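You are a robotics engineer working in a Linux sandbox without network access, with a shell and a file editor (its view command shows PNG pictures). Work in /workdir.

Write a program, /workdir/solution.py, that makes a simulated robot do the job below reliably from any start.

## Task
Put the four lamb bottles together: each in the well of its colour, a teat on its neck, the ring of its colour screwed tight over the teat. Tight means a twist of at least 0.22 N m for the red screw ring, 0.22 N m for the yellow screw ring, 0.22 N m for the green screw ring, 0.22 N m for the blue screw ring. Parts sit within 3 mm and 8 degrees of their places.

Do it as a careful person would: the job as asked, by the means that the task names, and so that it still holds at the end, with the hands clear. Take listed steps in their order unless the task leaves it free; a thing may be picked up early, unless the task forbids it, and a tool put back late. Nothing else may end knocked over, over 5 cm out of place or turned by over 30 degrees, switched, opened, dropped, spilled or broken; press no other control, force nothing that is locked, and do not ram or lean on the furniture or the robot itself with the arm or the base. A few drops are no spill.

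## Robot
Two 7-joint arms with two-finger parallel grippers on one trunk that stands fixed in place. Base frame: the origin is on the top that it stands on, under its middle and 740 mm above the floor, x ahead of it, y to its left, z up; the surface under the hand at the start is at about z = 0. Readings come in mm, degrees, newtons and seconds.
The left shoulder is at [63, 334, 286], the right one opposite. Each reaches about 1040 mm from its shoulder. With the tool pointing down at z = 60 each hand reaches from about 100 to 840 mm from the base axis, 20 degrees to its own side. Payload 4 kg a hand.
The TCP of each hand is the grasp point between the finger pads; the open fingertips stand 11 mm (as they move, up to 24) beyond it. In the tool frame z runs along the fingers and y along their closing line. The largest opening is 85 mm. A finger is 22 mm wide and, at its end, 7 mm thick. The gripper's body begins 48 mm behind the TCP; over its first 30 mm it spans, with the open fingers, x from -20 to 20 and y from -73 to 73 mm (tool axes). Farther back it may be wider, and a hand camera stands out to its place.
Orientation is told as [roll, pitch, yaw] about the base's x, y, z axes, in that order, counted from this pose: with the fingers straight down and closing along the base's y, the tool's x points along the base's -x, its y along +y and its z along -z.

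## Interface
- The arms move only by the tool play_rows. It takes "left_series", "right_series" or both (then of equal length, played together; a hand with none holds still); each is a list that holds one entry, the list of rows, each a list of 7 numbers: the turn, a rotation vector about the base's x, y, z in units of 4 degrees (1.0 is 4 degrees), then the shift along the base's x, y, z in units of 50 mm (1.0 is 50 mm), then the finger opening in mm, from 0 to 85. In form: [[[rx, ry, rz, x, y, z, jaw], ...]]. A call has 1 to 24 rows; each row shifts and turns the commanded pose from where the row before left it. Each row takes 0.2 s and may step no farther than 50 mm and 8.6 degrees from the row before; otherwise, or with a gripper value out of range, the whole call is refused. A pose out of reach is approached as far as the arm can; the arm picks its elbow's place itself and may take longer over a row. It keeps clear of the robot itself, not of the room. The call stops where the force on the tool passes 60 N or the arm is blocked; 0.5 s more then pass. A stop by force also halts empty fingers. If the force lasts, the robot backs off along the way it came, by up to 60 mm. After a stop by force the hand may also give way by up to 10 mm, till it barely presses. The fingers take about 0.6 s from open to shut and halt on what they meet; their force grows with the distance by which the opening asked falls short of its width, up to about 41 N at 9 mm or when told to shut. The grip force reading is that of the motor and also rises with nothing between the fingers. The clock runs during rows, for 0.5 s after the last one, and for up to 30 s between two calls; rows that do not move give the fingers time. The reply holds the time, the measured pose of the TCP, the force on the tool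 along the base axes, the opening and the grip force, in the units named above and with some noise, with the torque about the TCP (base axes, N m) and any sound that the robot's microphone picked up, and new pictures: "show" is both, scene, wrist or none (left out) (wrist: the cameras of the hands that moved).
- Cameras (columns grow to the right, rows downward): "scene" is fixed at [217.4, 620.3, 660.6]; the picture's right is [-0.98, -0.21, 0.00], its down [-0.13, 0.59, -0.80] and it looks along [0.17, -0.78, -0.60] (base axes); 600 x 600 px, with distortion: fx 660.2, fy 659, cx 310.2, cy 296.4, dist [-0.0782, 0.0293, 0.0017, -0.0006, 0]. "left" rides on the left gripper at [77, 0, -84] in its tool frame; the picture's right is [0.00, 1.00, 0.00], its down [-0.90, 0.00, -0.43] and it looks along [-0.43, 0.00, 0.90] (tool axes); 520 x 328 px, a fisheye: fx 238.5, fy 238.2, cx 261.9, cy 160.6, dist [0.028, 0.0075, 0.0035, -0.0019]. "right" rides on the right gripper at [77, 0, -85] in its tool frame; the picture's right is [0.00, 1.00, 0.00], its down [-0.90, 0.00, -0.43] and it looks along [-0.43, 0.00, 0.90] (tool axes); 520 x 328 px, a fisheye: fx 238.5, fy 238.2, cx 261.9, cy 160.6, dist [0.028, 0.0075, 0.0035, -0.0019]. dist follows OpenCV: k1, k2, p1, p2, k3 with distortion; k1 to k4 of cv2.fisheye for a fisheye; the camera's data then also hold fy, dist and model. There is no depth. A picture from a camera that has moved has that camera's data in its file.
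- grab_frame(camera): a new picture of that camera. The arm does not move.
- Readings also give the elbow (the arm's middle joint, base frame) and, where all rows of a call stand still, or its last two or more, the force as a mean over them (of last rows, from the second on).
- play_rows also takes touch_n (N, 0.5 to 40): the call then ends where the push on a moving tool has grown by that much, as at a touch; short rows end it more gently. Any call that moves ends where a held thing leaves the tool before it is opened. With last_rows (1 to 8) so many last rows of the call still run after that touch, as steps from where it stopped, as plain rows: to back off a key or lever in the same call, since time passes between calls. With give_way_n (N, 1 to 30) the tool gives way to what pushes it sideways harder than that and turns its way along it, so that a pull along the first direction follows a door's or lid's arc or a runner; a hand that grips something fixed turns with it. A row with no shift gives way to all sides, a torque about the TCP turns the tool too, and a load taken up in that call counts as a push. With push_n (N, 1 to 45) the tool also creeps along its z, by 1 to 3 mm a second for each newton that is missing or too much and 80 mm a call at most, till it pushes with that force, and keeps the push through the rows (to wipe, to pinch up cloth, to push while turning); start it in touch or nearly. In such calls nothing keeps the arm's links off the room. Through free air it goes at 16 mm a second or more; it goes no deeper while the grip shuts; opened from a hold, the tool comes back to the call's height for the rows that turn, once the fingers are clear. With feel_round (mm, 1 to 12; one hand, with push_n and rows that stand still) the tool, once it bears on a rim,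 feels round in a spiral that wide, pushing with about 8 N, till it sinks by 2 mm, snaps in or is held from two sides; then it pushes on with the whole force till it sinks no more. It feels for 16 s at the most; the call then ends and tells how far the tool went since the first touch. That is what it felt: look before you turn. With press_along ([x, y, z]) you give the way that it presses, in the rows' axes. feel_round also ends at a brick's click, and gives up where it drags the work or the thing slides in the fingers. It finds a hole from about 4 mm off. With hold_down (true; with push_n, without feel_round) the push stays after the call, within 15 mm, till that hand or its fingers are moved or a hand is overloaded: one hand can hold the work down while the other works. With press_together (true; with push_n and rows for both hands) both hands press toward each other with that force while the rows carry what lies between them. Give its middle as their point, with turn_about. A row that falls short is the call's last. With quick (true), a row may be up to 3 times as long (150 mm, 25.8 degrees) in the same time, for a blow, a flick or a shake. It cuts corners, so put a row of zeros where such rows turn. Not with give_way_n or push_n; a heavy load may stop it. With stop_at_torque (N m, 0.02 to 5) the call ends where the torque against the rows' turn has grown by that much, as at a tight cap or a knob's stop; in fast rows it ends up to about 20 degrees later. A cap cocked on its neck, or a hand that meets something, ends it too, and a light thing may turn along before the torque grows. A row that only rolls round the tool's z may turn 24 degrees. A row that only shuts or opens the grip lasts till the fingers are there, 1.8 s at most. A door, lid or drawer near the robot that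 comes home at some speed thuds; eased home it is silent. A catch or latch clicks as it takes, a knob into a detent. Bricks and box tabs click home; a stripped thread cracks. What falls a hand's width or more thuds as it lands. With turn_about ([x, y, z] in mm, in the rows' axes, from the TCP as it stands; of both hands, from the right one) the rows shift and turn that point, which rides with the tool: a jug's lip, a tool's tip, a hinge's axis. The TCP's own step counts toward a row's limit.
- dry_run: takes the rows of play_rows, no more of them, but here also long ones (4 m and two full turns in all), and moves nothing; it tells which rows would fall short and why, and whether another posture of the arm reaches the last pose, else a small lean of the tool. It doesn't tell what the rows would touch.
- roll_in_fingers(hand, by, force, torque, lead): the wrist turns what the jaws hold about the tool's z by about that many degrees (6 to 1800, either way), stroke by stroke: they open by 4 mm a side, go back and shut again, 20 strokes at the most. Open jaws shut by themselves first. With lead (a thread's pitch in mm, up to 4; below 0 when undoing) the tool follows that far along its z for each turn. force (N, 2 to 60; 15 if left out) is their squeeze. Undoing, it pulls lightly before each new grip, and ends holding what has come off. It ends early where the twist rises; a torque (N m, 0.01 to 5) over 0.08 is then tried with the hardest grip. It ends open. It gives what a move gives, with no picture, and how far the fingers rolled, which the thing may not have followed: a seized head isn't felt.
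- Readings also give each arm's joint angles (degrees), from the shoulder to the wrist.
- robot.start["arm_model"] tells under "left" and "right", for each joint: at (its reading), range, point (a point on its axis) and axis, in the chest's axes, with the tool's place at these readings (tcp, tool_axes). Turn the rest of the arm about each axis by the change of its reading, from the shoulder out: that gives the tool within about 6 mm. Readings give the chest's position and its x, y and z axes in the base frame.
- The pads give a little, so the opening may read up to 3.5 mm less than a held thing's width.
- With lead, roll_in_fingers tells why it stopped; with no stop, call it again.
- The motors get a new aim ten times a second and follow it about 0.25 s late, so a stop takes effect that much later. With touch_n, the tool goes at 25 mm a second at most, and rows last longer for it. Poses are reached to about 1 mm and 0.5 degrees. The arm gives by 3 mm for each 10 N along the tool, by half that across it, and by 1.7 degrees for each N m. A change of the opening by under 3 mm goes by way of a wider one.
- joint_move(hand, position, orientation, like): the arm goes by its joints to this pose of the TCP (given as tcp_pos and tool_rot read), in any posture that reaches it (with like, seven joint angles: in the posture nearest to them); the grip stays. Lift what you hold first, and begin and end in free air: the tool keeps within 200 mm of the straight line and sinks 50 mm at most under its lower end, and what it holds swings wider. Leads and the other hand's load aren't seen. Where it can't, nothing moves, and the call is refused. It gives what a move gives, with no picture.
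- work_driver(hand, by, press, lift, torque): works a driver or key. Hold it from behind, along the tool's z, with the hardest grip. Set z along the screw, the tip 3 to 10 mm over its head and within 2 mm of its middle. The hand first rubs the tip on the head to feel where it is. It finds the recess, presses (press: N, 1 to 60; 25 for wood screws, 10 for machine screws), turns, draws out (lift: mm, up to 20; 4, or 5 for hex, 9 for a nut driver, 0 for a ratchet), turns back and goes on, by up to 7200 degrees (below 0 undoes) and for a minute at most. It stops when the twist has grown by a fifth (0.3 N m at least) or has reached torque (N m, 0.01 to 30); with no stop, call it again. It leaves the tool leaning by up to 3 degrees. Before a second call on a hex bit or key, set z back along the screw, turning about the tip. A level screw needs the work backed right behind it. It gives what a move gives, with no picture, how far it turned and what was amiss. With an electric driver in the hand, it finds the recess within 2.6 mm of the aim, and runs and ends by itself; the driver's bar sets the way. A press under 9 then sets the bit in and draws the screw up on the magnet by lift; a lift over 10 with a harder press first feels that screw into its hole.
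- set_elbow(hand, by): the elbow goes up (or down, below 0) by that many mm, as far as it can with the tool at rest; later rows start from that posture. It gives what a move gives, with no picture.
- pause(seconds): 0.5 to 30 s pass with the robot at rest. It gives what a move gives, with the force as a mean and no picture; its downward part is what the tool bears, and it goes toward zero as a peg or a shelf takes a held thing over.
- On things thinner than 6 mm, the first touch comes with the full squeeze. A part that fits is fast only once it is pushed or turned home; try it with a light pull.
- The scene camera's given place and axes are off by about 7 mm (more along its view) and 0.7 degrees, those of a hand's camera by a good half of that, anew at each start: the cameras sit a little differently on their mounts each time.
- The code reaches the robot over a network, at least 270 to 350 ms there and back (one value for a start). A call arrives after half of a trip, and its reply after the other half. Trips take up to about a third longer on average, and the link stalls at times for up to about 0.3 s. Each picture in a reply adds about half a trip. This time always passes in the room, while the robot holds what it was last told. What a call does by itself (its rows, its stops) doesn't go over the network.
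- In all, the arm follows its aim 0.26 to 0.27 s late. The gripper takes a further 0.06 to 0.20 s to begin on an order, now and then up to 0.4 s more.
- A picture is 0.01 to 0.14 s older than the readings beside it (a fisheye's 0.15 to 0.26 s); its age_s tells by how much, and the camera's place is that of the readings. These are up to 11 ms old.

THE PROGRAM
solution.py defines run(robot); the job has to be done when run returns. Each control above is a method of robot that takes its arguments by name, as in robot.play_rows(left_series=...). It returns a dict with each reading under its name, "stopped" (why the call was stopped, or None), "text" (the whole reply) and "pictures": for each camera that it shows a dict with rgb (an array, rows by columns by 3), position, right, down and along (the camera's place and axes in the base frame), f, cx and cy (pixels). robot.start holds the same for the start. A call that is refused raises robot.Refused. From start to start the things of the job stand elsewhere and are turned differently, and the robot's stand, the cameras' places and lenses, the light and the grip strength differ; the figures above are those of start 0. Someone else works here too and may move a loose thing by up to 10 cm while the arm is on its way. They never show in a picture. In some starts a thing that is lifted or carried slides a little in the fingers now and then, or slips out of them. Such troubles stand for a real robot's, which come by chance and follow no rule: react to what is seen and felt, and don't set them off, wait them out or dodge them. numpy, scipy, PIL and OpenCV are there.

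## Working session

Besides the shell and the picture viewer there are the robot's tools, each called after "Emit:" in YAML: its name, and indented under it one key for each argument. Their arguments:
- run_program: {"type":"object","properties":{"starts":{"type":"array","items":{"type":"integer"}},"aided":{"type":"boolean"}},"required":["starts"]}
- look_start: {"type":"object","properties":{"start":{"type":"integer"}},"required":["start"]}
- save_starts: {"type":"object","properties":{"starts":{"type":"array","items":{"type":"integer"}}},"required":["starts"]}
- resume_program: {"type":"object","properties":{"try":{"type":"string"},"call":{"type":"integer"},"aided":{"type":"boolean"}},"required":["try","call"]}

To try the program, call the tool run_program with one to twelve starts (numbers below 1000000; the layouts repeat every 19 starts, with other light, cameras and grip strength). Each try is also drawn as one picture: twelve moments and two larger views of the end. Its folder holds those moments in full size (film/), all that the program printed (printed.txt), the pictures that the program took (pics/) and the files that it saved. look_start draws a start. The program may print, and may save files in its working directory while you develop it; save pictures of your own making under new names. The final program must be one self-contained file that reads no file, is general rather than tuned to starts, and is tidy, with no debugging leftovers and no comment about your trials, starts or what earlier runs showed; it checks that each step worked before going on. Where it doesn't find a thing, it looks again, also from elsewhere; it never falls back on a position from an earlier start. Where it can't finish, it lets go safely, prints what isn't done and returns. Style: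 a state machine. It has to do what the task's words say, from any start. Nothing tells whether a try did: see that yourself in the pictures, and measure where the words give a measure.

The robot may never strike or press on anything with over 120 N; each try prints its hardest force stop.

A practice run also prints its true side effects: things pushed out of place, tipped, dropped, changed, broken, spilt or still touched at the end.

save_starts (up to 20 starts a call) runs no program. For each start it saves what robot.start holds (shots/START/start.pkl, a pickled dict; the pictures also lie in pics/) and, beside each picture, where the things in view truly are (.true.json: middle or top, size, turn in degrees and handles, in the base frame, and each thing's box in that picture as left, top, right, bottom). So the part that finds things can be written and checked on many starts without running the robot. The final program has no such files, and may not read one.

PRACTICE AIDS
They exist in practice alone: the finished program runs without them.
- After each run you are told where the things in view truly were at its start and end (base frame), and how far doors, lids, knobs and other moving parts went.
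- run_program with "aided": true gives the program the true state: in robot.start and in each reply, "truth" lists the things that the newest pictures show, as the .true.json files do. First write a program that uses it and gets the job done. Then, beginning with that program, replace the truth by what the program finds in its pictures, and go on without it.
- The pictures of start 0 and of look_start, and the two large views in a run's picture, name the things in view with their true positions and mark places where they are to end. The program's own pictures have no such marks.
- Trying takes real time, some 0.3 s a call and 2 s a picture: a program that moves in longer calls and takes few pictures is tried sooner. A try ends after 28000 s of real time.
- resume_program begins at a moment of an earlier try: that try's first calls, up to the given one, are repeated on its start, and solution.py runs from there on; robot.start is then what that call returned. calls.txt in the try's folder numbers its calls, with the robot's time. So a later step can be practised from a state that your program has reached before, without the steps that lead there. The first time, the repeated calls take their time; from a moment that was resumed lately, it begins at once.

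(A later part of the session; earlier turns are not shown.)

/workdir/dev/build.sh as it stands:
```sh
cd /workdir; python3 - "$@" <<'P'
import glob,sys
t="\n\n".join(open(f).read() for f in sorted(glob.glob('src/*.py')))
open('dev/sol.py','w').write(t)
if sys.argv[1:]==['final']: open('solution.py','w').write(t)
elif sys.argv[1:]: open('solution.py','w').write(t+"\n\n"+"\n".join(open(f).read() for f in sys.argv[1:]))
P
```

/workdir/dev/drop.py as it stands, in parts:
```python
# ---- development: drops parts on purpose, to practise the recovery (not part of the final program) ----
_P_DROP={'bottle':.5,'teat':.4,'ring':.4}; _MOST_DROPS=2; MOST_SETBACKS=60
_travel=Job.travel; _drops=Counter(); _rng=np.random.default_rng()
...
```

```bash
cd /workdir && sh dev/build.sh && (cd dev; true) && (timeout 550 python3 dev/t11.py 0 1 2 3 4 5 6 7 8 9 > tmp/t11a.txt 2>&1 &  timeout 550 python3 dev/t11.py 10 11 12 13 14 15 16 17 18 > tmp/t11b.txt 2>&1; wait; cat tmp/t11a.txt tmp/t11b.txt | cut -c1-260)
```

```text
0 cpu 5 move 184 [-75.   0.] [-75.  -0.] bL:7 bL:5 bL:7 bL:8 tL:1 tR:13 tR(-12):20 tL(-22):38 rL:3 [L 150] rL:6 [L 150] rR:12 [R 150] rL(-12):28 [L 150]
1 cpu 4 move 146 [-75.   0.] [-75.  -0.] bL:6 bL:3 bL:5 bL:12 tL:2 tL:5 tL:9 tR:13 rR(12):13 [R 150] rL:15 [L 150] rL(12):12 [L 150] rL(22):31 [L 150]
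2 cpu 4 move 146 [-75.  -0.] [-75.  -0.] bL:8 bL:5 bL(12):13 bR:24 tR:3 tR:4 tR:4 tR(-22):30 rR:7 [R 150] rR:7 [R 150] rR:7 [R 150] rR:13 [R 150]
3 cpu 4 move 148 [-75.   0.] [-75.  -0.] bR:6 bR:3 bR:4 bR:11 tR:3 tR:3 tR:4 tL:22 rR:12 [R 150] rR:8 [R 150] rR:8 [R 150] rR:9 [R 150]
4 cpu 5 move 126 [-75.   0.] [-75.  -0.] bL:6 bL:3 bL:5 bL:5 tL:2 tL:3 tL(-12):16 tR(-30):38 rR:3 [R 150] rR:5 [R 150] rR:3 [R 150] rR:13 [R 150]
5 cpu 4 move 145 [-60.  -0.] [-60.  -0.] bR:3 bR:5 bR:7 bR(12):18 tR:3 tR:4 tR:5 tR(-12):17 rR:3 [R 150] rR:4 [R 150] rL(-12):22 [R 150] rR(-22):31 [R 150]
6 cpu 5 move 172 [-75.   0.] [-75.  -0.] bL:6 bL:4 bR:19 bR:13 tR:5 tR:8 tL:15 tL(-12):18 rL:6 [L 150] rL:5 [L 150] rL:8 [L 150] rL:21 [L 150]
7 cpu 5 move 175 [-75.  -0.] [-75.  -0.] bL:6 bL:4 bL:4 bR(-12):35 tR:2 tR:3 tL:15 tR(-30):43 rR:3 [R 150] rL:14 [L 150] rL:5 [L 150] rL:8 [L 150]
8 cpu 5 move 175 [-75.  -0.] [-75.  -0.] bL:8 bL:8 bR(-12):31 bR:35<h2> tR:3 tR:3 tR:7 tL:16 rL:2 [L 150] rR:13 [R 150] rR(-12):16 [R 150] rL(-12):25 [L 150]
9 cpu 6 move 185 [-75.  -0.] [-75.  -0.] bL:6 bL:2 bR:16 bL:28 tL:3 tL:11 tR:12 tR(-22):32 rR:3 [R 150] rR:5 [R 150] rL:13 [L 150] rL(12):21 [L 150]
10 cpu 5 move 173 [-75.   0.] [-75.  -0.] bL:11 bL(12):16 bR:22 bL:31 tL:5 tR:11 tR:6 tR(-22):29 rR:6 [R 150] rR:6 [R 150] rR:6 [R 150] rR(-12):20 [R 150]
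11 cpu 4 move 151 [-75.  -0.] [-75.  -0.] bL:7 bL:5 bL:9 bR:20 tR:2 tR:3 tL:15 tL:3 rL:6 [L 150] rL:7 [L 150] rL(12):16 [L 150]
12 cpu 4 move 191 [-75.  -0.] [-75.  -0.] bL:8 bL(12):21 bR:25 bR(-22):32 tR:7 tR:7 tR:9 tR:16 rR:6 [R 150] rR:9 [R 150] rL:13 [L 150] rL(12):11 [R(-12) 150]
13 cpu 4 move 166 [-75.   0.] [-75.  -0.] bL:7 bL:5 bL(-12):15 bR:24 tR:4 tR:6 tL:16 tL(-12):12 rL:4 [L 150] rL:3 [L 150] rR:14 [R 150] rR(-22):26 [R 150]
14 cpu 3 move 121 [-75.  -0.] [ 0. 90.] bL:3 bL(12):15 bL(12):16 bL(12):18 tL:2 tL:2 tL:10 tL(-22):25 rL:5 [L 150] rL:6 [L 150] rL:2 [L 150] rL:9 [L 150]
15 cpu 4 move 155 [-75.  -0.] [-75.  -0.] bR:6 bR:5 bR:6 bR(12):22 tR:4 tR:8 tR(-12):23 tL(-12):28 rL:7 [L 150] rL:8 [L 150] rL:6 [L 150] rR:17 [R 150]
16 cpu 4 move 144 [-60.  -0.] [-60.  -0.] bR:3 bR:2 bR:5 bR:6 tR:2 tR:3 tR:4 tR(-30):32 rR:6 [R 150] rL:10 [L 150] rL(22):24 [R 150] rR(-30):35 [R 150]
17 cpu 5 move 203 [-75.   0.] [-75.  -0.] bR:7 bL:10 bR:25 bL(22):37 tR:11 tR:3 tR:8 tR:12 rR:6 [R 150] rR:12 [R(-12) 150] rR(-12):16 [L 150] rR(-22):31 [R 150]
18 cpu 5 move 175 [-75.   0.] [-75.  -0.] bL:7 bL:4 bL:15 bR(22):43 tR:4 tR:4 tR:14 tL:12 rL:2 [L 150] rR:13 [R 150] rR:7 [R 150] rR(-22):25 [R 150]
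```

```bash
cd /workdir && sed -i 's/MOST_SETBACKS=60/MOST_SETBACKS=26/' dev/drop.py && sh dev/build.sh dev/trace.py dev/drop.py && (nohup python3 dev/t17.py 5 0 1 2 3 4 5 6 7 8 9 10 11 12 13 14 15 16 17 18 > tmp/t17.txt 2>&1 &)
```

```text
(no output)
```

Emit:
run_program:
  starts: [20,21,23,29,31,22,25,26,27,28]
  aided: true

```text
start 20: the program ran to its end; ended at 1450 s after 622 calls; force stops 0; side effects: none; picture: runs/014_start20/film.png
truly, at the start (base frame, mm): red bottle middle [381.0, 44.0, 64.0], turned 85.0 degrees; rubber teat middle [104.0, -65.0, 27.0], turned -141.0 degrees; yellow bottle middle [122.0, 46.0, 64.0], turned -113.0 degrees; rubber teat middle [202.0, -304.0, 27.0], turned 57.0 degrees; green bottle middle [344.0, 177.0, 64.0], turned 6.0 degrees; rubber teat middle [415.0, -438.0, 27.0], turned 76.0 degrees; blue bottle middle [262.0, 203.0, 64.0], turned -20.0 degrees; rubber teat middle [378.0, -285.0, 27.0], turned 42.0 degrees; red screw ring middle [127.0, -459.0, 9.0], turned 0.0 degrees; yellow screw ring middle [426.0, -69.0, 9.0], turned 95.0 degrees; green screw ring middle [129.0, -181.0, 9.0], turned 39.0 degrees; blue screw ring middle [254.0, -376.0, 9.0], turned -120.0 degrees; bottle leaflet middle [571.0, 10.0, 133.0], turned -92.0 degrees
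truly, at the end (base frame, mm): red bottle middle [265.0, 27.0, 74.0], turned 86.0 degrees; rubber teat middle [264.0, 27.0, 159.0], turned -65.0 degrees; yellow bottle middle [265.0, -61.0, 74.0], turned -4.0 degrees; rubber teat middle [265.0, -149.0, 159.0], turned 50.0 degrees; green bottle middle [265.0, -149.0, 74.0], turned -4.0 degrees; rubber teat middle [265.0, -62.0, 159.0], turned -28.0 degrees; blue bottle middle [265.0, -237.0, 74.0], turned -93.0 degrees; rubber teat middle [265.0, -236.0, 159.0], turned 41.0 degrees; red screw ring middle [265.0, 27.0, 134.0], turned -42.0 degrees; yellow screw ring middle [265.0, -61.0, 134.0], turned 80.0 degrees; green screw ring middle [265.0, -149.0, 134.0], turned 24.0 degrees; blue screw ring middle [265.0, -237.0, 134.0], turned -136.0 degrees; new cartridge middle [265.0, 525.0, 40.0], turned -90.0 degrees; clogged cartridge middle [400.0, 545.0, 40.0], turned -90.0 degrees
DROP green bottle hover
DROP yellow bottle carry
DROP rubber teat carry
DROP rubber teat hover
DROP green ring lift
All four bottles are put together.
sim 1449 s, real 1709 s, calls 623, setbacks 17

start 21: the program ran to its end; ended at 1806 s after 752 calls; force stops 0; side effects: lamb ring blue on the floor; picture: runs/014_start21/film.png
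truly, at the start (base frame, mm): red bottle middle [224.0, -37.0, 64.0], turned -31.0 degrees; rubber teat middle [430.0, -476.0, 27.0], turned 1.0 degrees; yellow bottle middle [381.0, 29.0, 64.0], turned -134.0 degrees; rubber teat middle [341.0, -510.0, 27.0], turned -154.0 degrees; green bottle middle [438.0, -96.0, 64.0], turned 15.0 degrees; rubber teat middle [95.0, -455.0, 27.0], turned 148.0 degrees; blue bottle middle [232.0, 52.0, 64.0], turned 38.0 degrees; rubber teat middle [395.0, -292.0, 27.0], turned 161.0 degrees; red screw ring middle [86.0, -610.0, 9.0], turned 90.0 degrees; yellow screw ring middle [235.0, -628.0, 9.0], turned 36.0 degrees; green screw ring middle [369.0, -631.0, 9.0], turned -111.0 degrees; blue screw ring middle [96.0, -746.0, 9.0], turned -152.0 degrees; bottle leaflet middle [611.0, -331.0, 133.0], turned -86.0 degrees; scrap tray middle [370.0, 210.0, 15.0], turned -90.0 degrees
truly, at the end (base frame, mm): red bottle middle [265.0, -173.0, 74.0], turned -3.0 degrees; rubber teat middle [266.0, -439.0, 159.0], turned -29.0 degrees; yellow bottle middle [265.0, -261.0, 74.0], turned 176.0 degrees; rubber teat middle [265.0, -262.0, 159.0], turned -109.0 degrees; green bottle middle [265.0, -349.0, 74.0], turned -93.0 degrees; rubber teat middle [265.0, -348.0, 159.0], turned 143.0 degrees; blue bottle middle [266.0, -438.0, 74.0], turned 180.0 degrees; rubber teat middle [265.0, -174.0, 159.0], turned -137.0 degrees; red screw ring middle [265.0, -173.0, 134.0], turned -91.0 degrees; yellow screw ring middle [265.0, -261.0, 134.0], turned 170.0 degrees; green screw ring middle [265.0, -349.0, 134.0], turned -48.0 degrees; red end cap middle [255.0, 640.0, 11.0], turned -90.0 degrees; steel screen middle [370.0, 645.0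, 62.0], turned -90.0 degrees; blue filter bell middle [380.0, 765.0, 74.0], turned -90.0 degrees; new cartridge middle [265.0, 325.0, 40.0], turned -90.0 degrees
DROP yellow bottle hover
DROP blue bottle lift
DROP rubber teat carry
DROP blue ring carry
DROP yellow ring lift
Not done at the blue well: its ring is not in place.
sim 1806 s, real 1974 s, calls 753, setbacks 11

start 23: the program ran to its end; ended at 1017 s after 466 calls; force stops 0; side effects: none; picture: runs/014_start23/film.png
truly, at the start (base frame, mm): red bottle middle [139.0, 73.0, 64.0], turned -101.0 degrees; rubber teat middle [410.0, -141.0, 27.0], turned 150.0 degrees; yellow bottle middle [327.0, 210.0, 64.0], turned -136.0 degrees; rubber teat middle [291.0, -332.0, 27.0], turned -73.0 degrees; green bottle middle [519.0, 217.0, 64.0], turned 94.0 degrees; rubber teat middle [107.0, -37.0, 27.0], turned -158.0 degrees; blue bottle middle [439.0, 57.0, 64.0], turned 131.0 degrees; rubber teat middle [126.0, -426.0, 27.0], turned -76.0 degrees; red screw ring middle [255.0, -506.0, 9.0], turned 80.0 degrees; yellow screw ring middle [355.0, -46.0, 9.0], turned -99.0 degrees; green screw ring middle [380.0, -362.0, 9.0], turned -159.0 degrees; blue screw ring middle [410.0, -279.0, 9.0], turned -156.0 degrees; bottle leaflet middle [579.0, -208.0, 133.0], turned -88.0 degrees
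truly, at the end (base frame, mm): red bottle middle [265.0, 27.0, 74.0], turned -93.0 degrees; rubber teat middle [266.0, -150.0, 159.0], turned 141.0 degrees; yellow bottle middle [265.0, -61.0, 74.0], turned 177.0 degrees; rubber teat middle [264.0, -236.0, 159.0], turned -63.0 degrees; green bottle middle [265.0, -149.0, 74.0], turned 86.0 degrees; rubber teat middle [264.0, 27.0, 159.0], turned -148.0 degrees; blue bottle middle [265.0, -237.0, 74.0], turned 87.0 degrees; rubber teat middle [265.0, -61.0, 159.0], turned -98.0 degrees; red screw ring middle [265.0, 27.0, 134.0], turned -72.0 degrees; yellow screw ring middle [265.0, -61.0, 134.0], turned -72.0 degrees; green screw ring middle [265.0, -149.0, 134.0], turned -158.0 degrees; blue screw ring middle [265.0, -237.0, 134.0], turned -167.0 degrees; new cartridge middle [265.0, 525.0, 40.0], turned -90.0 degrees; clogged cartridge middle [400.0, 545.0, 40.0], turned -90.0 degrees
DROP red bottle carry
DROP yellow bottle hover
DROP red ring carry
DROP yellow ring hover
All four bottles are put together.
sim 1017 s, real 1319 s, calls 467, setbacks 9

start 29: the program ran to its end; ended at 1030 s after 443 calls; force stops 0; side effects: none; picture: runs/014_start29/film.png
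truly, at the start (base frame, mm): red bottle middle [174.0, -264.0, 64.0], turned 53.0 degrees; rubber teat middle [353.0, -239.0, 27.0], turned -149.0 degrees; yellow bottle middle [112.0, 47.0, 64.0], turned 61.0 degrees; rubber teat middle [154.0, -606.0, 27.0], turned 127.0 degrees; green bottle middle [144.0, -122.0, 64.0], turned -26.0 degrees; rubber teat middle [136.0, -437.0, 27.0], turned 131.0 degrees; blue bottle middle [475.0, 20.0, 64.0], turned 61.0 degrees; rubber teat middle [157.0, -763.0, 27.0], turned 145.0 degrees; red screw ring middle [169.0, -513.0, 9.0], turned 118.0 degrees; yellow screw ring middle [377.0, -507.0, 9.0], turned 69.0 degrees; green screw ring middle [397.0, -398.0, 9.0], turned 112.0 degrees; blue screw ring middle [310.0, -721.0, 9.0], turned 107.0 degrees; bottle leaflet middle [566.0, -250.0, 133.0], turned -86.0 degrees; folded green t-shirt middle [-195.0, -709.0, 31.0], turned -179.0 degrees; scrap tray middle [370.0, 210.0, 15.0], turned -90.0 degrees; folded green t-shirt middle [-192.0, -700.0, 10.0], turned 179.0 degrees
truly, at the end (base frame, mm): red bottle middle [264.0, -173.0, 74.0], turned -90.0 degrees; rubber teat middle [471.0, -251.0, 27.0], turned -147.0 degrees; yellow bottle middle [265.0, -261.0, 74.0], turned -4.0 degrees; rubber teat middle [265.0, -437.0, 159.0], turned 151.0 degrees; green bottle middle [265.0, -349.0, 74.0], turned 176.0 degrees; rubber teat middle [264.0, -260.0, 159.0], turned 135.0 degrees; blue bottle middle [265.0, -437.0, 74.0], turned -3.0 degrees; rubber teat middle [265.0, -348.0, 159.0], turned 161.0 degrees; red screw ring middle [169.0, -513.0, 9.0], turned 118.0 degrees; yellow screw ring middle [265.0, -261.0, 134.0], turned 85.0 degrees; green screw ring middle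 [265.0, -349.0, 134.0], turned 111.0 degrees; blue screw ring middle [265.0, -437.0, 134.0], turned 95.0 degrees; steel screen middle [370.0, 645.0, 62.0], turned -90.0 degrees; blue filter bell middle [380.0, 765.0, 74.0], turned -90.0 degrees; new cartridge middle [265.0, 325.0, 40.0], turned -90.0 degrees
DROP red bottle carry
DROP green bottle lift
DROP rubber teat carry
Not done at the red well: its teat is not in place, its ring is not in place.
sim 1029 s, real 1271 s, calls 444, setbacks 7

start 31: the program ran to its end; ended at 1113 s after 467 calls; force stops 0; side effects: none; picture: runs/014_start31/film.png
truly, at the start (base frame, mm): red bottle middle [69.0, -195.0, 64.0], turned -16.0 degrees; rubber teat middle [68.0, -640.0, 27.0], turned 43.0 degrees; yellow bottle middle [368.0, -179.0, 64.0], turned 155.0 degrees; rubber teat middle [252.0, -578.0, 27.0], turned -101.0 degrees; green bottle middle [205.0, -81.0, 64.0], turned 28.0 degrees; rubber teat middle [185.0, -586.0, 27.0], turned 166.0 degrees; blue bottle middle [361.0, -22.0, 64.0], turned 48.0 degrees; rubber teat middle [395.0, -607.0, 27.0], turned -64.0 degrees; red screw ring middle [354.0, -450.0, 9.0], turned 117.0 degrees; yellow screw ring middle [376.0, -281.0, 9.0], turned 109.0 degrees; green screw ring middle [350.0, -370.0, 9.0], turned 11.0 degrees; blue screw ring middle [308.0, -694.0, 9.0], turned 114.0 degrees; bottle leaflet middle [547.0, -367.0, 133.0], turned -95.0 degrees; scrap tray middle [320.0, 160.0, 15.0], turned -90.0 degrees
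truly, at the end (base frame, mm): red bottle middle [215.0, -224.0, 74.0], turned 90.0 degrees; rubber teat middle [216.0, -398.0, 159.0], turned 58.0 degrees; yellow bottle middle [215.0, -311.0, 74.0], turned 0.0 degrees; rubber teat middle [216.0, -487.0, 159.0], turned -116.0 degrees; green bottle middle [216.0, -398.0, 74.0], turned 90.0 degrees; rubber teat middle [123.0, -372.0, 11.0], turned 159.0 degrees; blue bottle middle [215.0, -487.0, 74.0], turned -90.0 degrees; rubber teat middle [417.0, -572.0, 11.0], turned -23.0 degrees; red screw ring middle [354.0, -450.0, 9.0], turned 117.0 degrees; yellow screw ring middle [372.0, -282.0, 9.0], turned 109.0 degrees; green screw ring middle [350.0, -370.0, 9.0], turned 11.0 degrees; blue screw ring middle [308.0, -694.0, 9.0], turned 114.0 degrees; steel screen middle [320.0, 595.0, 62.0], turned -90.0 degrees; blue filter bell middle [330.0, 715.0, 74.0], turned -90.0 degrees
DROP yellow bottle lift
DROP yellow bottle carry
DROP rubber teat lift
DROP rubber teat carry
Not done at the red well: its teat is not in place, its ring is not in place.
Not done at the yellow well: its teat is not in place, its ring is not in place.
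Not done at the green well: its ring is not in place.
Not done at the blue well: its ring is not in place.
sim 1112 s, real 1290 s, calls 468, setbacks 27

start 22: the program ran to its end; ended at 855 s after 356 calls; force stops 0; side effects: none; picture: runs/014_start22/film.png
truly, at the start (base frame, mm): red bottle middle [235.0, 210.0, 64.0], turned 7.0 degrees; rubber teat middle [408.0, -196.0, 27.0], turned -132.0 degrees; yellow bottle middle [392.0, -46.0, 64.0], turned 177.0 degrees; rubber teat middle [428.0, -309.0, 27.0], turned 33.0 degrees; green bottle middle [384.0, 62.0, 64.0], turned 31.0 degrees; rubber teat middle [129.0, -49.0, 27.0], turned 21.0 degrees; blue bottle middle [131.0, 25.0, 64.0], turned 158.0 degrees; rubber teat middle [174.0, -262.0, 27.0], turned -115.0 degrees; red screw ring middle [415.0, -485.0, 9.0], turned 15.0 degrees; yellow screw ring middle [514.0, -391.0, 9.0], turned -116.0 degrees; green screw ring middle [315.0, -365.0, 9.0], turned -93.0 degrees; blue screw ring middle [329.0, -448.0, 9.0], turned 7.0 degrees; bottle leaflet middle [611.0, -90.0, 133.0], turned -99.0 degrees
truly, at the end (base frame, mm): red bottle middle [265.0, 27.0, 74.0], turned -4.0 degrees; rubber teat middle [266.0, -149.0, 159.0], turned -150.0 degrees; yellow bottle middle [265.0, -61.0, 74.0], turned -94.0 degrees; rubber teat middle [265.0, 27.0, 159.0], turned 60.0 degrees; green bottle middle [265.0, -149.0, 74.0], turned -4.0 degrees; rubber teat middle [34.0, 8.0, 11.0], turned -41.0 degrees; blue bottle middle [30.0, -73.0, 26.0], turned 26.0 degrees; rubber teat middle [265.0, -61.0, 159.0], turned -119.0 degrees; red screw ring middle [265.0, 27.0, 134.0], turned 17.0 degrees; yellow screw ring middle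 [265.0, -61.0, 134.0], turned -70.0 degrees; green screw ring middle [265.0, -149.0, 134.0], turned -17.0 degrees; blue screw ring middle [329.0, -448.0, 9.0], turned 7.0 degrees; new cartridge middle [265.0, 525.0, 40.0], turned -90.0 degrees
DROP blue bottle lift
DROP blue bottle carry
DROP yellow ring carry
DROP yellow ring hover
Not done at the blue well: its bottle is not in place, its teat is not in place, its ring is not in place.
sim 854 s, real 1064 s, calls 357, setbacks 6

start 25: the program ran to its end; ended at 1099 s after 469 calls; force stops 0; side effects: none; picture: runs/014_start25/film.png
truly, at the start (base frame, mm): red bottle middle [348.0, -57.0, 64.0], turned 33.0 degrees; rubber teat middle [116.0, -3.0, 27.0], turned 32.0 degrees; yellow bottle middle [302.0, 163.0, 64.0], turned -60.0 degrees; rubber teat middle [257.0, -283.0, 27.0], turned 139.0 degrees; green bottle middle [224.0, 357.0, 64.0], turned 87.0 degrees; rubber teat middle [158.0, -352.0, 27.0], turned -24.0 degrees; blue bottle middle [129.0, 189.0, 64.0], turned -20.0 degrees; rubber teat middle [354.0, -250.0, 27.0], turned -93.0 degrees; red screw ring middle [320.0, -310.0, 9.0], turned 72.0 degrees; yellow screw ring middle [229.0, -356.0, 9.0], turned 126.0 degrees; green screw ring middle [363.0, -140.0, 9.0], turned 100.0 degrees; blue screw ring middle [164.0, -63.0, 9.0], turned -1.0 degrees; bottle leaflet middle [528.0, -27.0, 133.0], turned -96.0 degrees
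truly, at the end (base frame, mm): red bottle middle [265.0, 77.0, 74.0], turned -3.0 degrees; rubber teat middle [265.0, -11.0, 159.0], turned 28.0 degrees; yellow bottle middle [265.0, -11.0, 74.0], turned -93.0 degrees; rubber teat middle [265.0, 78.0, 159.0], turned -75.0 degrees; green bottle middle [265.0, -99.0, 74.0], turned -3.0 degrees; rubber teat middle [265.0, -99.0, 159.0], turned -56.0 degrees; blue bottle middle [265.0, -187.0, 74.0], turned -93.0 degrees; rubber teat middle [265.0, -187.0, 159.0], turned -92.0 degrees; red screw ring middle [265.0, 77.0, 134.0], turned 161.0 degrees; yellow screw ring middle [265.0, -11.0, 134.0], turned 112.0 degrees; green screw ring middle [265.0, -99.0, 134.0], turned 94.0 degrees; blue screw ring middle [265.0, -187.0, 134.0], turned -56.0 degrees; new cartridge middle [265.0, 575.0, 40.0], turned -90.0 degrees; clogged cartridge middle [400.0, 595.0, 40.0], turned -90.0 degrees; scrap tray middle [370.0, 460.0, 15.0], turned -90.0 degrees
DROP yellow bottle lift
DROP green bottle hover
DROP rubber teat lift
DROP rubber teat carry
DROP blue ring hover
DROP green ring hover
All four bottles are put together.
sim 1099 s, real 1308 s, calls 470, setbacks 11

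start 26: the program ran to its end; ended at 1416 s after 615 calls; force stops 0; side effects: none; picture: runs/014_start26/film.png
truly, at the start (base frame, mm): red bottle middle [349.0, 195.0, 64.0], turned -97.0 degrees; rubber teat middle [444.0, -136.0, 27.0], turned -46.0 degrees; yellow bottle middle [143.0, 40.0, 64.0], turned 45.0 degrees; rubber teat middle [217.0, -344.0, 27.0], turned -137.0 degrees; green bottle middle [437.0, 262.0, 64.0], turned 80.0 degrees; rubber teat middle [358.0, -106.0, 27.0], turned 148.0 degrees; blue bottle middle [79.0, 212.0, 64.0], turned -134.0 degrees; rubber teat middle [132.0, -388.0, 27.0], turned 158.0 degrees; red screw ring middle [90.0, -186.0, 9.0], turned -8.0 degrees; yellow screw ring middle [171.0, -113.0, 9.0], turned 128.0 degrees; green screw ring middle [394.0, 61.0, 9.0], turned 156.0 degrees; blue screw ring middle [154.0, -226.0, 9.0], turned -77.0 degrees; bottle leaflet middle [617.0, -104.0, 133.0], turned -85.0 degrees; scrap tray middle [370.0, 460.0, 15.0], turned -90.0 degrees
truly, at the end (base frame, mm): red bottle middle [265.0, 77.0, 74.0], turned -92.0 degrees; rubber teat middle [264.0, -186.0, 159.0], turned -51.0 degrees; yellow bottle middle [265.0, -11.0, 74.0], turned -93.0 degrees; rubber teat middle [265.0, -11.0, 159.0], turned 175.0 degrees; green bottle middle [265.0, -99.0, 74.0], turned 86.0 degrees; rubber teat middle [265.0, -99.0, 159.0], turned 129.0 degrees; blue bottle middle [265.0, -187.0, 74.0], turned -4.0 degrees; rubber teat middle [265.0, 78.0, 159.0], turned 165.0 degrees; red screw ring middle [265.0, 77.0, 134.0], turned 38.0 degrees; yellow screw ring middle [265.0, -11.0, 134.0], turned 145.0 degrees; green screw ring middle [265.0, -99.0, 134.0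], turned 90.0 degrees; blue screw ring middle [265.0, -187.0, 134.0], turned 1.0 degrees; new cartridge middle [265.0, 575.0, 40.0], turned -90.0 degrees; clogged cartridge middle [400.0, 595.0, 40.0], turned -90.0 degrees; scrap tray middle [370.0, 460.0, 15.0], turned -90.0 degrees
DROP yellow bottle carry
DROP red bottle lift
DROP rubber teat carry
DROP rubber teat carry
DROP green ring lift
DROP blue ring carry
All four bottles are put together.
sim 1416 s, real 1737 s, calls 616, setbacks 15

start 27: the program ran to its end; ended at 1119 s after 464 calls; force stops 0; side effects: none; picture: runs/014_start27/film.png
truly, at the start (base frame, mm): red bottle middle [294.0, 253.0, 64.0], turned -112.0 degrees; rubber teat middle [439.0, -176.0, 27.0], turned 19.0 degrees; yellow bottle middle [91.0, 209.0, 64.0], turned 70.0 degrees; rubber teat middle [466.0, -257.0, 27.0], turned 163.0 degrees; green bottle middle [349.0, 59.0, 64.0], turned 68.0 degrees; rubber teat middle [124.0, -72.0, 27.0], turned 157.0 degrees; blue bottle middle [114.0, 8.0, 64.0], turned 50.0 degrees; rubber teat middle [106.0, -154.0, 27.0], turned -171.0 degrees; red screw ring middle [279.0, -367.0, 9.0], turned 121.0 degrees; yellow screw ring middle [124.0, -220.0, 9.0], turned 44.0 degrees; green screw ring middle [368.0, -38.0, 9.0], turned 25.0 degrees; blue screw ring middle [374.0, -430.0, 9.0], turned 68.0 degrees; bottle leaflet middle [623.0, -160.0, 133.0], turned -91.0 degrees
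truly, at the end (base frame, mm): red bottle middle [265.0, 27.0, 74.0], turned 177.0 degrees; rubber teat middle [265.0, -150.0, 159.0], turned 32.0 degrees; yellow bottle middle [265.0, -61.0, 74.0], turned -3.0 degrees; rubber teat middle [264.0, -237.0, 159.0], turned 165.0 degrees; green bottle middle [265.0, -149.0, 74.0], turned -3.0 degrees; rubber teat middle [265.0, 26.0, 159.0], turned -132.0 degrees; blue bottle middle [265.0, -237.0, 74.0], turned -3.0 degrees; rubber teat middle [266.0, -60.0, 159.0], turned 9.0 degrees; red screw ring middle [265.0, 27.0, 134.0], turned 136.0 degrees; yellow screw ring middle [265.0, -61.0, 134.0], turned 47.0 degrees; green screw ring middle [265.0, -149.0, 134.0], turned -14.0 degrees; blue screw ring middle [265.0, -237.0, 134.0], turned 86.0 degrees; new cartridge middle [265.0, 525.0, 40.0], turned -90.0 degrees; clogged cartridge middle [400.0, 545.0, 40.0], turned -90.0 degrees
DROP rubber teat carry
DROP rubber teat carry
All four bottles are put together.
sim 1119 s, real 1421 s, calls 465, setbacks 9

start 28: the program ran to its end; ended at 1066 s after 481 calls; force stops 0; side effects: none; picture: runs/014_start28/film.png
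truly, at the start (base frame, mm): red bottle middle [424.0, 147.0, 64.0], turned -7.0 degrees; rubber teat middle [97.0, -469.0, 27.0], turned 176.0 degrees; yellow bottle middle [217.0, 209.0, 64.0], turned -86.0 degrees; rubber teat middle [183.0, -83.0, 27.0], turned -29.0 degrees; green bottle middle [418.0, -3.0, 64.0], turned -155.0 degrees; rubber teat middle [283.0, -349.0, 27.0], turned 123.0 degrees; blue bottle middle [89.0, 59.0, 64.0], turned 108.0 degrees; rubber teat middle [439.0, -358.0, 27.0], turned 69.0 degrees; red screw ring middle [269.0, -431.0, 9.0], turned -86.0 degrees; yellow screw ring middle [105.0, -149.0, 9.0], turned -81.0 degrees; green screw ring middle [400.0, -259.0, 9.0], turned -79.0 degrees; blue screw ring middle [408.0, -107.0, 9.0], turned 19.0 degrees; bottle leaflet middle [576.0, -27.0, 133.0], turned -92.0 degrees
truly, at the end (base frame, mm): red bottle middle [264.0, 26.0, 74.0], turned -90.0 degrees; rubber teat middle [264.0, -61.0, 159.0], turned 170.0 degrees; yellow bottle middle [265.0, -61.0, 74.0], turned -94.0 degrees; rubber teat middle [199.0, -120.0, 11.0], turned 123.0 degrees; green bottle middle [265.0, -149.0, 74.0], turned -3.0 degrees; rubber teat middle [266.0, -237.0, 159.0], turned 150.0 degrees; blue bottle middle [265.0, -237.0, 74.0], turned 87.0 degrees; rubber teat middle [264.0, -149.0, 159.0], turned 127.0 degrees; red screw ring middle [269.0, -431.0, 9.0], turned -86.0 degrees; yellow screw ring middle [265.0, -61.0, 134.0], turned -73.0 degrees; green screw ring middle [265.0, -149.0, 134.0], turned -30.0 degrees; blue screw ring middle [265.0, -237.0, 134.0], turned 15.0 degrees; new cartridge middle [265.0, 525.0, 40.0], turned -90.0 degrees; clogged cartridge middle [400.0, 545.0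, 40.0], turned -90.0 degrees
DROP green bottle carry
DROP red bottle carry
DROP rubber teat carry
DROP rubber teat carry
DROP green ring hover
DROP yellow ring lift
Not done at the red well: its teat is not in place, its ring is not in place.
sim 1066 s, real 1344 s, calls 482, setbacks 9
```

```bash
cd /workdir; cat tmp/t17.txt | cut -c1-900; for s in 29 31; do echo "== $s"; python3 dev/story.py 14 $s | cut -c1-3800; done
```

```text
NO 10 yellow bottle 90 [ 52. -57.  26.] axis 37 rack [ 265. -305.] gap 1 spots 6
NO 14 red bottle 90 [827. 522.  26.] axis -77 rack [471. 375.] gap 34 spots 6
NO 14 blue ring 90 [443. 256.  20.] axis -56 rack [471. 375.] gap 3 spots 6
NO 16 blue bottle 90 [ 791. -506.   26.] axis 75 rack [ 449. -327.] gap 170 spots 6
[(('bottle', 90, 'lean>=30'), 14), (('bottle', 90, 'small'), 21), (('bottle', 90, False), 3), (('bottle', 90, True), 35), (('ring', 180, 'lean>=30'), 18), (('ring', 180, 'small'), 1), (('ring', 180, True), 19), (('ring', 90, 'lean>=30'), 6), (('ring', 90, 'small'), 12), (('ring', 90, False), 1), (('ring', 90, True), 18), (('teat', 102, 'lean>=30'), 13), (('teat', 102, 'small'), 6), (('teat', 102, True), 19)] 2.8098340034484863
== 29
75:SETBACK the green bottle does not go into its place | set_down | examine [(3, [65, -147, 20] | loose+ green bottle [63 -147 64] t0 q69 | approach blue bottle [473 20 64] t0 q50 (52, 22, 0) | grip | seat | seated blue bottle  | 
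121: | DROP red bottle carry | examine [(1, [264, -172, 60] | TRUE<red bottle [212, -48, 26] t90> | loose+ red bottle [210 -48 26] t89 q49 | approach green bottle [62 -147 64] t0 q68 (30, 22, 12) | grip | 
139: | DROP green bottle lift | examine [(3, [64, -148, 20] | loose+ green bottle [63 -147 64] t0 q65; green bottle [63 -147 64] t0 q67 | approach green bottle [63 -147 64] t0 q67 (30, 22, 12) | grip | seat | loose- green bottle [63 -147 64] t0 q67 | seated green bottle  | TRUE<red bottle [211, -51, 170] t90> | examine [(1, [514, 105, 20] | loose+ red bottle [512 104 64] t0 q64; red bottle [512 104 64] t0 q65 | approach red bottle [512 104 64] t0 q65 (52, 22, 0) | grip | seat | loose- red bottle [512 104 64] t0 q76 | seated red bottle  | 
213: | DROP teat carry | examine [(5, [287, -259, 125] | TRUE<rubber teat [471, -251, 27] t40> | search | examine [(5, [465, -251, 20] | loose+ teat [470 -250 27] t39 q87 | approach teat [156 -604 27] t0 q92 (12, 22, 0) | grip | seat | seated teat  | 264:SETBACK the teat is not where it was seen | loose+ teat [181 -377 27] t0 q82 | loose- teat [136 -436 27] t0 q94 | approach teat [181 -377 27] t0 q82 (12, 22, 12) | grip | seat | seated teat  | review | loose- teat [469 -251 27] t39 q80 | examine [(5, [265, -173, 150] | loose+ teat [471 -250 24] t55 q68 | review | loose- teat [471 -250 24] t55 q68 | examine [(5, [265, -173, 150] | loose+ teat [469 -249 28] t40 q64 | review | finish
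== 31

29: | DROP yellow bottle lift | examine [(2, [369, -180, 20] | loose+ yellow bottle [368 -180 64] t0 q64; yellow bottle [368 -180 64] t0 q64 | approach yellow bottle [368 -180 64] t0 q64 (52, 22, 0) | grip | 
47: | DROP yellow bottle carry | approach yellow bottle [368 -179 64] t0 q63 (52, 22, 0) | TRUE<yellow bottle [398, -215, 33] t90> | 54:SETBACK the yellow bottle is not where it was seen | loose- yellow bottle [368 -179 64] t0 q63 | examine [(2, [369, -180, 20] | loose+ yellow bottle [397 -215 33] t89 q73 | approach green bottle [204 -81 64] t0 q76 (52, 22, 12) | grip | seat | seated green bottle  | TRUE<yellow bottle [397, -215, 172] t90> | examine [(2, [364, 105, 20] | search | search | search | search | search | search | search | search | search | loose+ yellow bottle [374 138 64] t0 q45 | approach yellow bottle [374 138 64] t0 q45 (52, 22, 0) | 153:SETBACK the yellow bottle is not where it was seen | loose- yellow bottle [374 138 64] t0 q45 | examine [(2, [374, 139, 20] | examine [(2, [405, 111, 20] | examine [(2, [341, 91, 20] | search | search | search | search | search | search | search | search | search | search | search | loose+ yellow bottle [355 151 64] t0 q50 | approach yellow bottle [355 151 64] t0 q50 (52, 22, 0) | TRUE<yellow bottle [367, 116, 97] t10> | 197:SETBACK the yellow bottle is not where it was seen | loose- yellow bottle [355 151 64] t0 q50 | examine [(2, [355, 151, 20] | search | examine [(2, [370, 81, 20] | loose+ yellow bottle [364 104 93] t0 q61 | approach yellow bottle [364 104 93] t0 q61 (52, 22, 0) | grip | set_down | examine [(2, [364, 105, 20] | loose+ yellow bottle [364 104 94] t0 q46 | approach yellow bottle [364 104 94] t0 q46 (52, 22, 0) | grip | set_down | examine [(2, [364, 105, 20] | loose+ yellow bottle [364 105 93] t0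 q60 | approach yellow bottle [364 105 93] t0 q60 (52, 22, 0) | 251:SETBACK the yellow bottle is not where it was seen | loose- yellow bottle [364 105 93] t0 q60 | examine [(2, [364, 106, 20] | loose+ yellow bottle [364 105 93] t0 q45 | approach yellow bottle [364 105 93] t0 q45 (52, 22, 0) | grip | set_down | examine [(2, [365, 105, 20] | loose+ yellow bottle [364 104 94] t0 q55 | approach yellow bottle [364 104 94] t0 q55 (52, 22, 0) | grip | set_down | examine [(2, [364, 105, 20] | examine [(2, [373, 150, 20] | examine [(2, [310, 93, 20] | search | examine [(2, [407, 99, 20] | loose+ yellow bottle [364 105 65] t179 q45; yellow bottle [364 105 65] t179 q45 | cpu 6.1 | approach yellow bottle [364 105 65] t179 q45 (52, 22, -46) | grip | set_down | TRUE<yellow bottle [-8, -188, 170] t90> | cpu 4.9 | approach yellow bottle [364 105 65] t179 q46 (52, 22, -46) | TRUE<yellow bottle [-9, -189, 26] t90> | 329:SETBACK the yellow bottle is not where it was seen | loose- yellow bottle [364 105 65] t179 q46 | examine [(2, [364, 106, 20] | search | examine [(2, [-54, -191, 20] | loose+ yellow bottle [-8 -189 25] t90 q78 | approach yellow bottle [-8 -189 25] t90 q78 (52, 22, -30) | grip | TRUE<yellow bottle [-9, -190, 26] t90> | set_down | TRUE<yellow bottle [-9, -190, 170] t90> | examine [(2, [365, -45, 20] | loose+ yellow bottle [364 -46 64] t0 q62 | approach yellow bottle [364 -46 64] t0 q62 (52, 22, 0) | grip | seat | seated yellow bottle  | 
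391: | DROP teat lift | examine [(5, [395, -608, 20] | TRUE<rubber teat [417, -572, 11] t102> | loose+ teat [417 -571 11] t101 q77 | approach teat [252 -578 27] t0 q89 (12, 22, 0) | grip | seat | seated teat  | 
427: | DROP teat carry | examine [(5, [214, -399, 150] | TRUE<rubber teat [123, -372, 11] t102> | loose+ teat [123 -372 11] t102 q60 | approach teat [68 -640 27] t0 q81 (12, 22, 0) | grip | seat | seated teat  | 455:SETBACK joint_move was refused: it found no way there; nothing moved | cpu 4.2 | approach teat [123 -372 11] t102 q60 (12, 22, -46) | REFUSED joint_move it found no way there; nothing moved [117, -401, 90] [1.90833280887811e-14, -46, 78] | 455:SETBACK joint_move was refused: it found no way there; nothing moved | approach teat [123 -372 11] t102 q60 (12, 22, -46) | REFUSED joint_move it found no way there; nothing moved [117, -401, 90] [1.90833280887811e-14, -46, 78] | 455:SETBACK joint_move was refused: it found no way there; nothing moved | approach teat [123 -372 11] t102 q60 (12, 22, -46) | REFUSED joint_move it found no way there; nothing moved [117, -401, 90] [1.90833280887811e-14, -46, 78] | 455:SETBACK joint_move was refused: it found no way there; nothing moved | approach teat [123 -372 11] t102 q60 (12, 22, -46) | REFUSED joint_move it found no way there; nothing moved [117, -401, 90] [1.90833280887811e-14, -46, 78] | 455:SETBACK joint_move was refused: it found no way there; nothing moved | approach teat [123 -372 11] t102 q60 (12, 22, -46) | REFUSED joint_move it found no way there; nothing moved [117, -401, 90] [1.90833280887811e-14, -46, 78] | 455:SETBACK joint_move was refused: it found no way there; nothing moved | approach teat [123 -372 11] t102 q60 (12, 22, -46) | REFUSED joint_move it found no way there; nothing moved [117, -401, 90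] [1.90833280887811e-14, -46, 78] | 455:SETBACK joint_move was refused: it found no way there; nothing moved | approach teat [123 -372 11] t102 q60 (12, 22, -46) | REFUSED joint_move it found no way there; nothing moved [117, -401, 90] [1.90833280887811e-14, -46, 78] | 455:SETBACK joint_move was refused: it found no way there; nothing moved | approach teat [123 -372 11] t102 q60 (12, 22, -46) | REFUSED joint_move it found no way there; nothing moved [117, -401, 90] [1.90833280887811e-14, -46, 78] | 455:SETBACK joint_move was refused: it found no way there; nothing moved | approach teat [123 -372 11] t102 q60 (12, 22, -46) | REFUSED joint_move it found no way there; nothing moved [117, -401, 90] [1.90833280887811e-14, -46, 78] | 455:SETBACK joint_move was refused: it found no way there; nothing moved | approach teat [123 -372 11] t102 q60 (12, 22, -46) | REFUSED joint_move it found no way there; nothing moved [117, -401, 90] [1.90833280887811e-14, -46, 78] | 455:SETBACK joint_move was refused: it found no way there; nothing moved | give_up | finish
```

```bash
cd /workdir && for s in 28 22; do echo "== $s"; python3 dev/story.py 14 $s | cut -c1-2000; done; grep -n -B6 -m1 REFUSED runs/014_start31/trace.txt | cut -c1-220
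```

```text
== 28

29: | DROP green bottle carry | examine [(3, [303, -111, 60] | TRUE<green bottle [426, -44, 26] t90> | examine [(3, [401, -20, 20] | loose+ blue ring [394 -108 8] t0 q61; green bottle [425 -44 25] t90 q71 | loose- blue ring [407 -107 8] t0 q78 | approach red bottle [424 146 64] t0 q37 (52, 22, 0) | grip | 
54: | DROP red bottle carry | examine [(1, [282, 44, 60] | TRUE<red bottle [444, 43, 26] t90> | TRUE<green bottle [423, -50, 26] t90> | examine [(1, [450, 42, 20] | loose+ red bottle [443 43 25] t90 q65 | approach yellow bottle [217 209 64] t0 q80 (52, 22, 0) | grip | seat | seat | seated yellow bottle  | TRUE<red bottle [444, 43, 170] t90> | examine [(1, [414, 105, 20] | loose+ red bottle [413 105 64] t0 q56; red bottle [413 105 64] t0 q54 | approach red bottle [413 105 64] t0 q56 (52, 22, 0) | grip | seat | loose- red bottle [413 105 64] t0 q47 | seated red bottle  | TRUE<green bottle [422, -51, 171] t90> | examine [(3, [566, 307, 20] | loose+ green bottle [565 306 64] t0 q73 | loose- blue ring [394 -108 8] t0 q61 | approach green bottle [565 306 64] t0 q73 (52, 22, 0) | loose+ blue ring [392 -110 8] t0 q56 | grip | seat | seated green bottle  | 
213: | DROP teat carry | examine [(5, [264, 27, 150] | TRUE<rubber teat [177, -87, 11] t102> | loose+ blue ring [393 -108 8] t0 q65 | examine [(5, [181, -89, 20] | loose+ teat [176 -86 11] t101 q69 | approach teat [438 -357 27] t0 q83 (12, 22, 0) | grip | 
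237: | DROP teat carry | examine [(5, [265, -149, 150] | loose+ teat [347 -155 27] t0 q41 | approach teat [347 -155 27] t0 q41 (12, 22, 0) | grip | seat | seated teat  | 283:SETBACK the teat is not properly between the fingers | examine [(5, [177, -86, 20] | TRUE<rubber teat [199, -120, 11] t102> | loose+ teat [198 -119 11] t101 q76 | approach green ring [400 -259 8] t0 q78 (40, 22, 0) | loose- blue ring [394 -108 8] t0 q55 | grip | 
300: | DROP green ring hover | examine [(3, [264, -148, 195] | reach_for_ring | run_ring_down | tighten | check_ring | seated green ring  | search | loose+ blue ring [394 -108 8] t0 q55 | approach blue ring [394 -108 8] t0 q55 (40, 22, 0) | grip | seat | seated blue ring  | 
404: | DROP yellow ring lift | examine [(2, [104, -148, 20] | loose+ yellow ring [102 -145 8] t0 q80; yellow ring [102 -145 8] t0 q76 | approach yellow ring [102 -145 8] t0 q76 (40, 22, 0) | grip | seat | loose- yellow ring [102 -146 8] t0 q81 | seated yellow ring  | review | loose- teat [199 -119 11] t101 q88 | examine [(5, [264, 28, 150] | search | search | examine [(5, [200, -122, 20] | loose+ teat [198 -119 11] t101 q66 | review | loose- teat [198 -119 11] t101 q66 | examine [(5, [264, 28, 150] | loose+ teat [198 -119 8] t93 q66 | review | finish
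== 22

71: | DROP blue bottle lift | examine [(4, [131, 25, 20] | loose+ blue bottle [129 28 64] t0 q58 | approach blue bottle [129 28 64] t0 q58 (52, 22, 0) | grip | 
89: | DROP blue bottle carry | examine [(4, [264, -214, 60] | TRUE<rubber teat [81, -43, 14] t109> | TRUE<blue bottle [149, -86, 61] t93> | TRUE<rubber teat [34, 8, 11] t101> | TRUE<blue bottle [30, -73, 26] t90> | examine [(4, [-8, -90, 20] | loose+ blue bottle [29 -73 26] t89 q78 | loose- teat [130 -49 27] t0 q93 | approach teat [409 -196 27] t0 q93 (12, 22, 0) | grip | 110:SETBACK the teat is not properly between the fingers | examine [(5, [409, -197, 20] | loose+ teat [389 -262 27] t0 q89 | approach teat [389 -262 27] t0 q89 (12, 22, 0) | grip | seat | seated teat  | 
180: | DROP yellow ring carry | examine [(2, [322, -102, 55] | loose+ yellow ring [386 -139 8] t0 q82; yellow ring [386 -139 8] t0 q81 | approach red ring [416 -485 8] t0 q89 (40, 22, 0) | grip | seat | seated red ring  | 
295: | DROP yellow ring hover | approach yellow ring [386 -139 8] t0 q66 (40, 22, 0) | 302:SETBACK the yellow ring is not where it was seen | loose- yellow ring [386 -139 8] t0 q66 | examine [(2, [386, -140, 20] | reach_for_ring | run_ring_down | tighten | check_ring | seated yellow ring  | review | loose- blue bottle [29 -73 26] t89 q78 | examine [(4, [267, -237, 60] | loose+ blue bottle [28 -74 25] t89 q52 | review | loose- blue bottle [28 -74 25] t89 q52 | examine [(4, [267, -237, 60] | search | examine [(4, [-8, -87, 20] | loose+ blue bottle [30 -73 25] t89 q87 | review | finish
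755-   453 play_ r  t 1062.3 rt 1.0 [ 216.7 -397.   223.5] [-0.2  0.1 75.1] [ 0.4 -0.6 -0.3] Mz 0.0 o 34.0 0.1 q [-24 -14   0 135   0  59 -81] 
756-   454 grab_frame right rt 1.3 
757-  seated rubber teat [ 215.1 -396.8  159.2] tilt 0 q 0.74 off [0.1 2.2 0. ]
758-STATE choose  
759-STATE approach rubber teat [ 123.3 -372.4   11.1] tilt 102 q 0.60 (12, 22.0, -46)
760-   455 joint r  t 1069.4 rt 3.6 [ 233.4 -586.7  342.5] [-0.1  0.  82.5] [-0.1 -0.8 -0.3] Mz 0.0 o 34.0 0.2 q [-50   0   6 100   0  80 -41] 
761:   REFUSED joint_move it found no way there; nothing moved [117.15471615235641, -401.9179083931176, 90.95295918565489] [1.90833280887811e-14, -46.000000000000014, 78.20545923857708]
```

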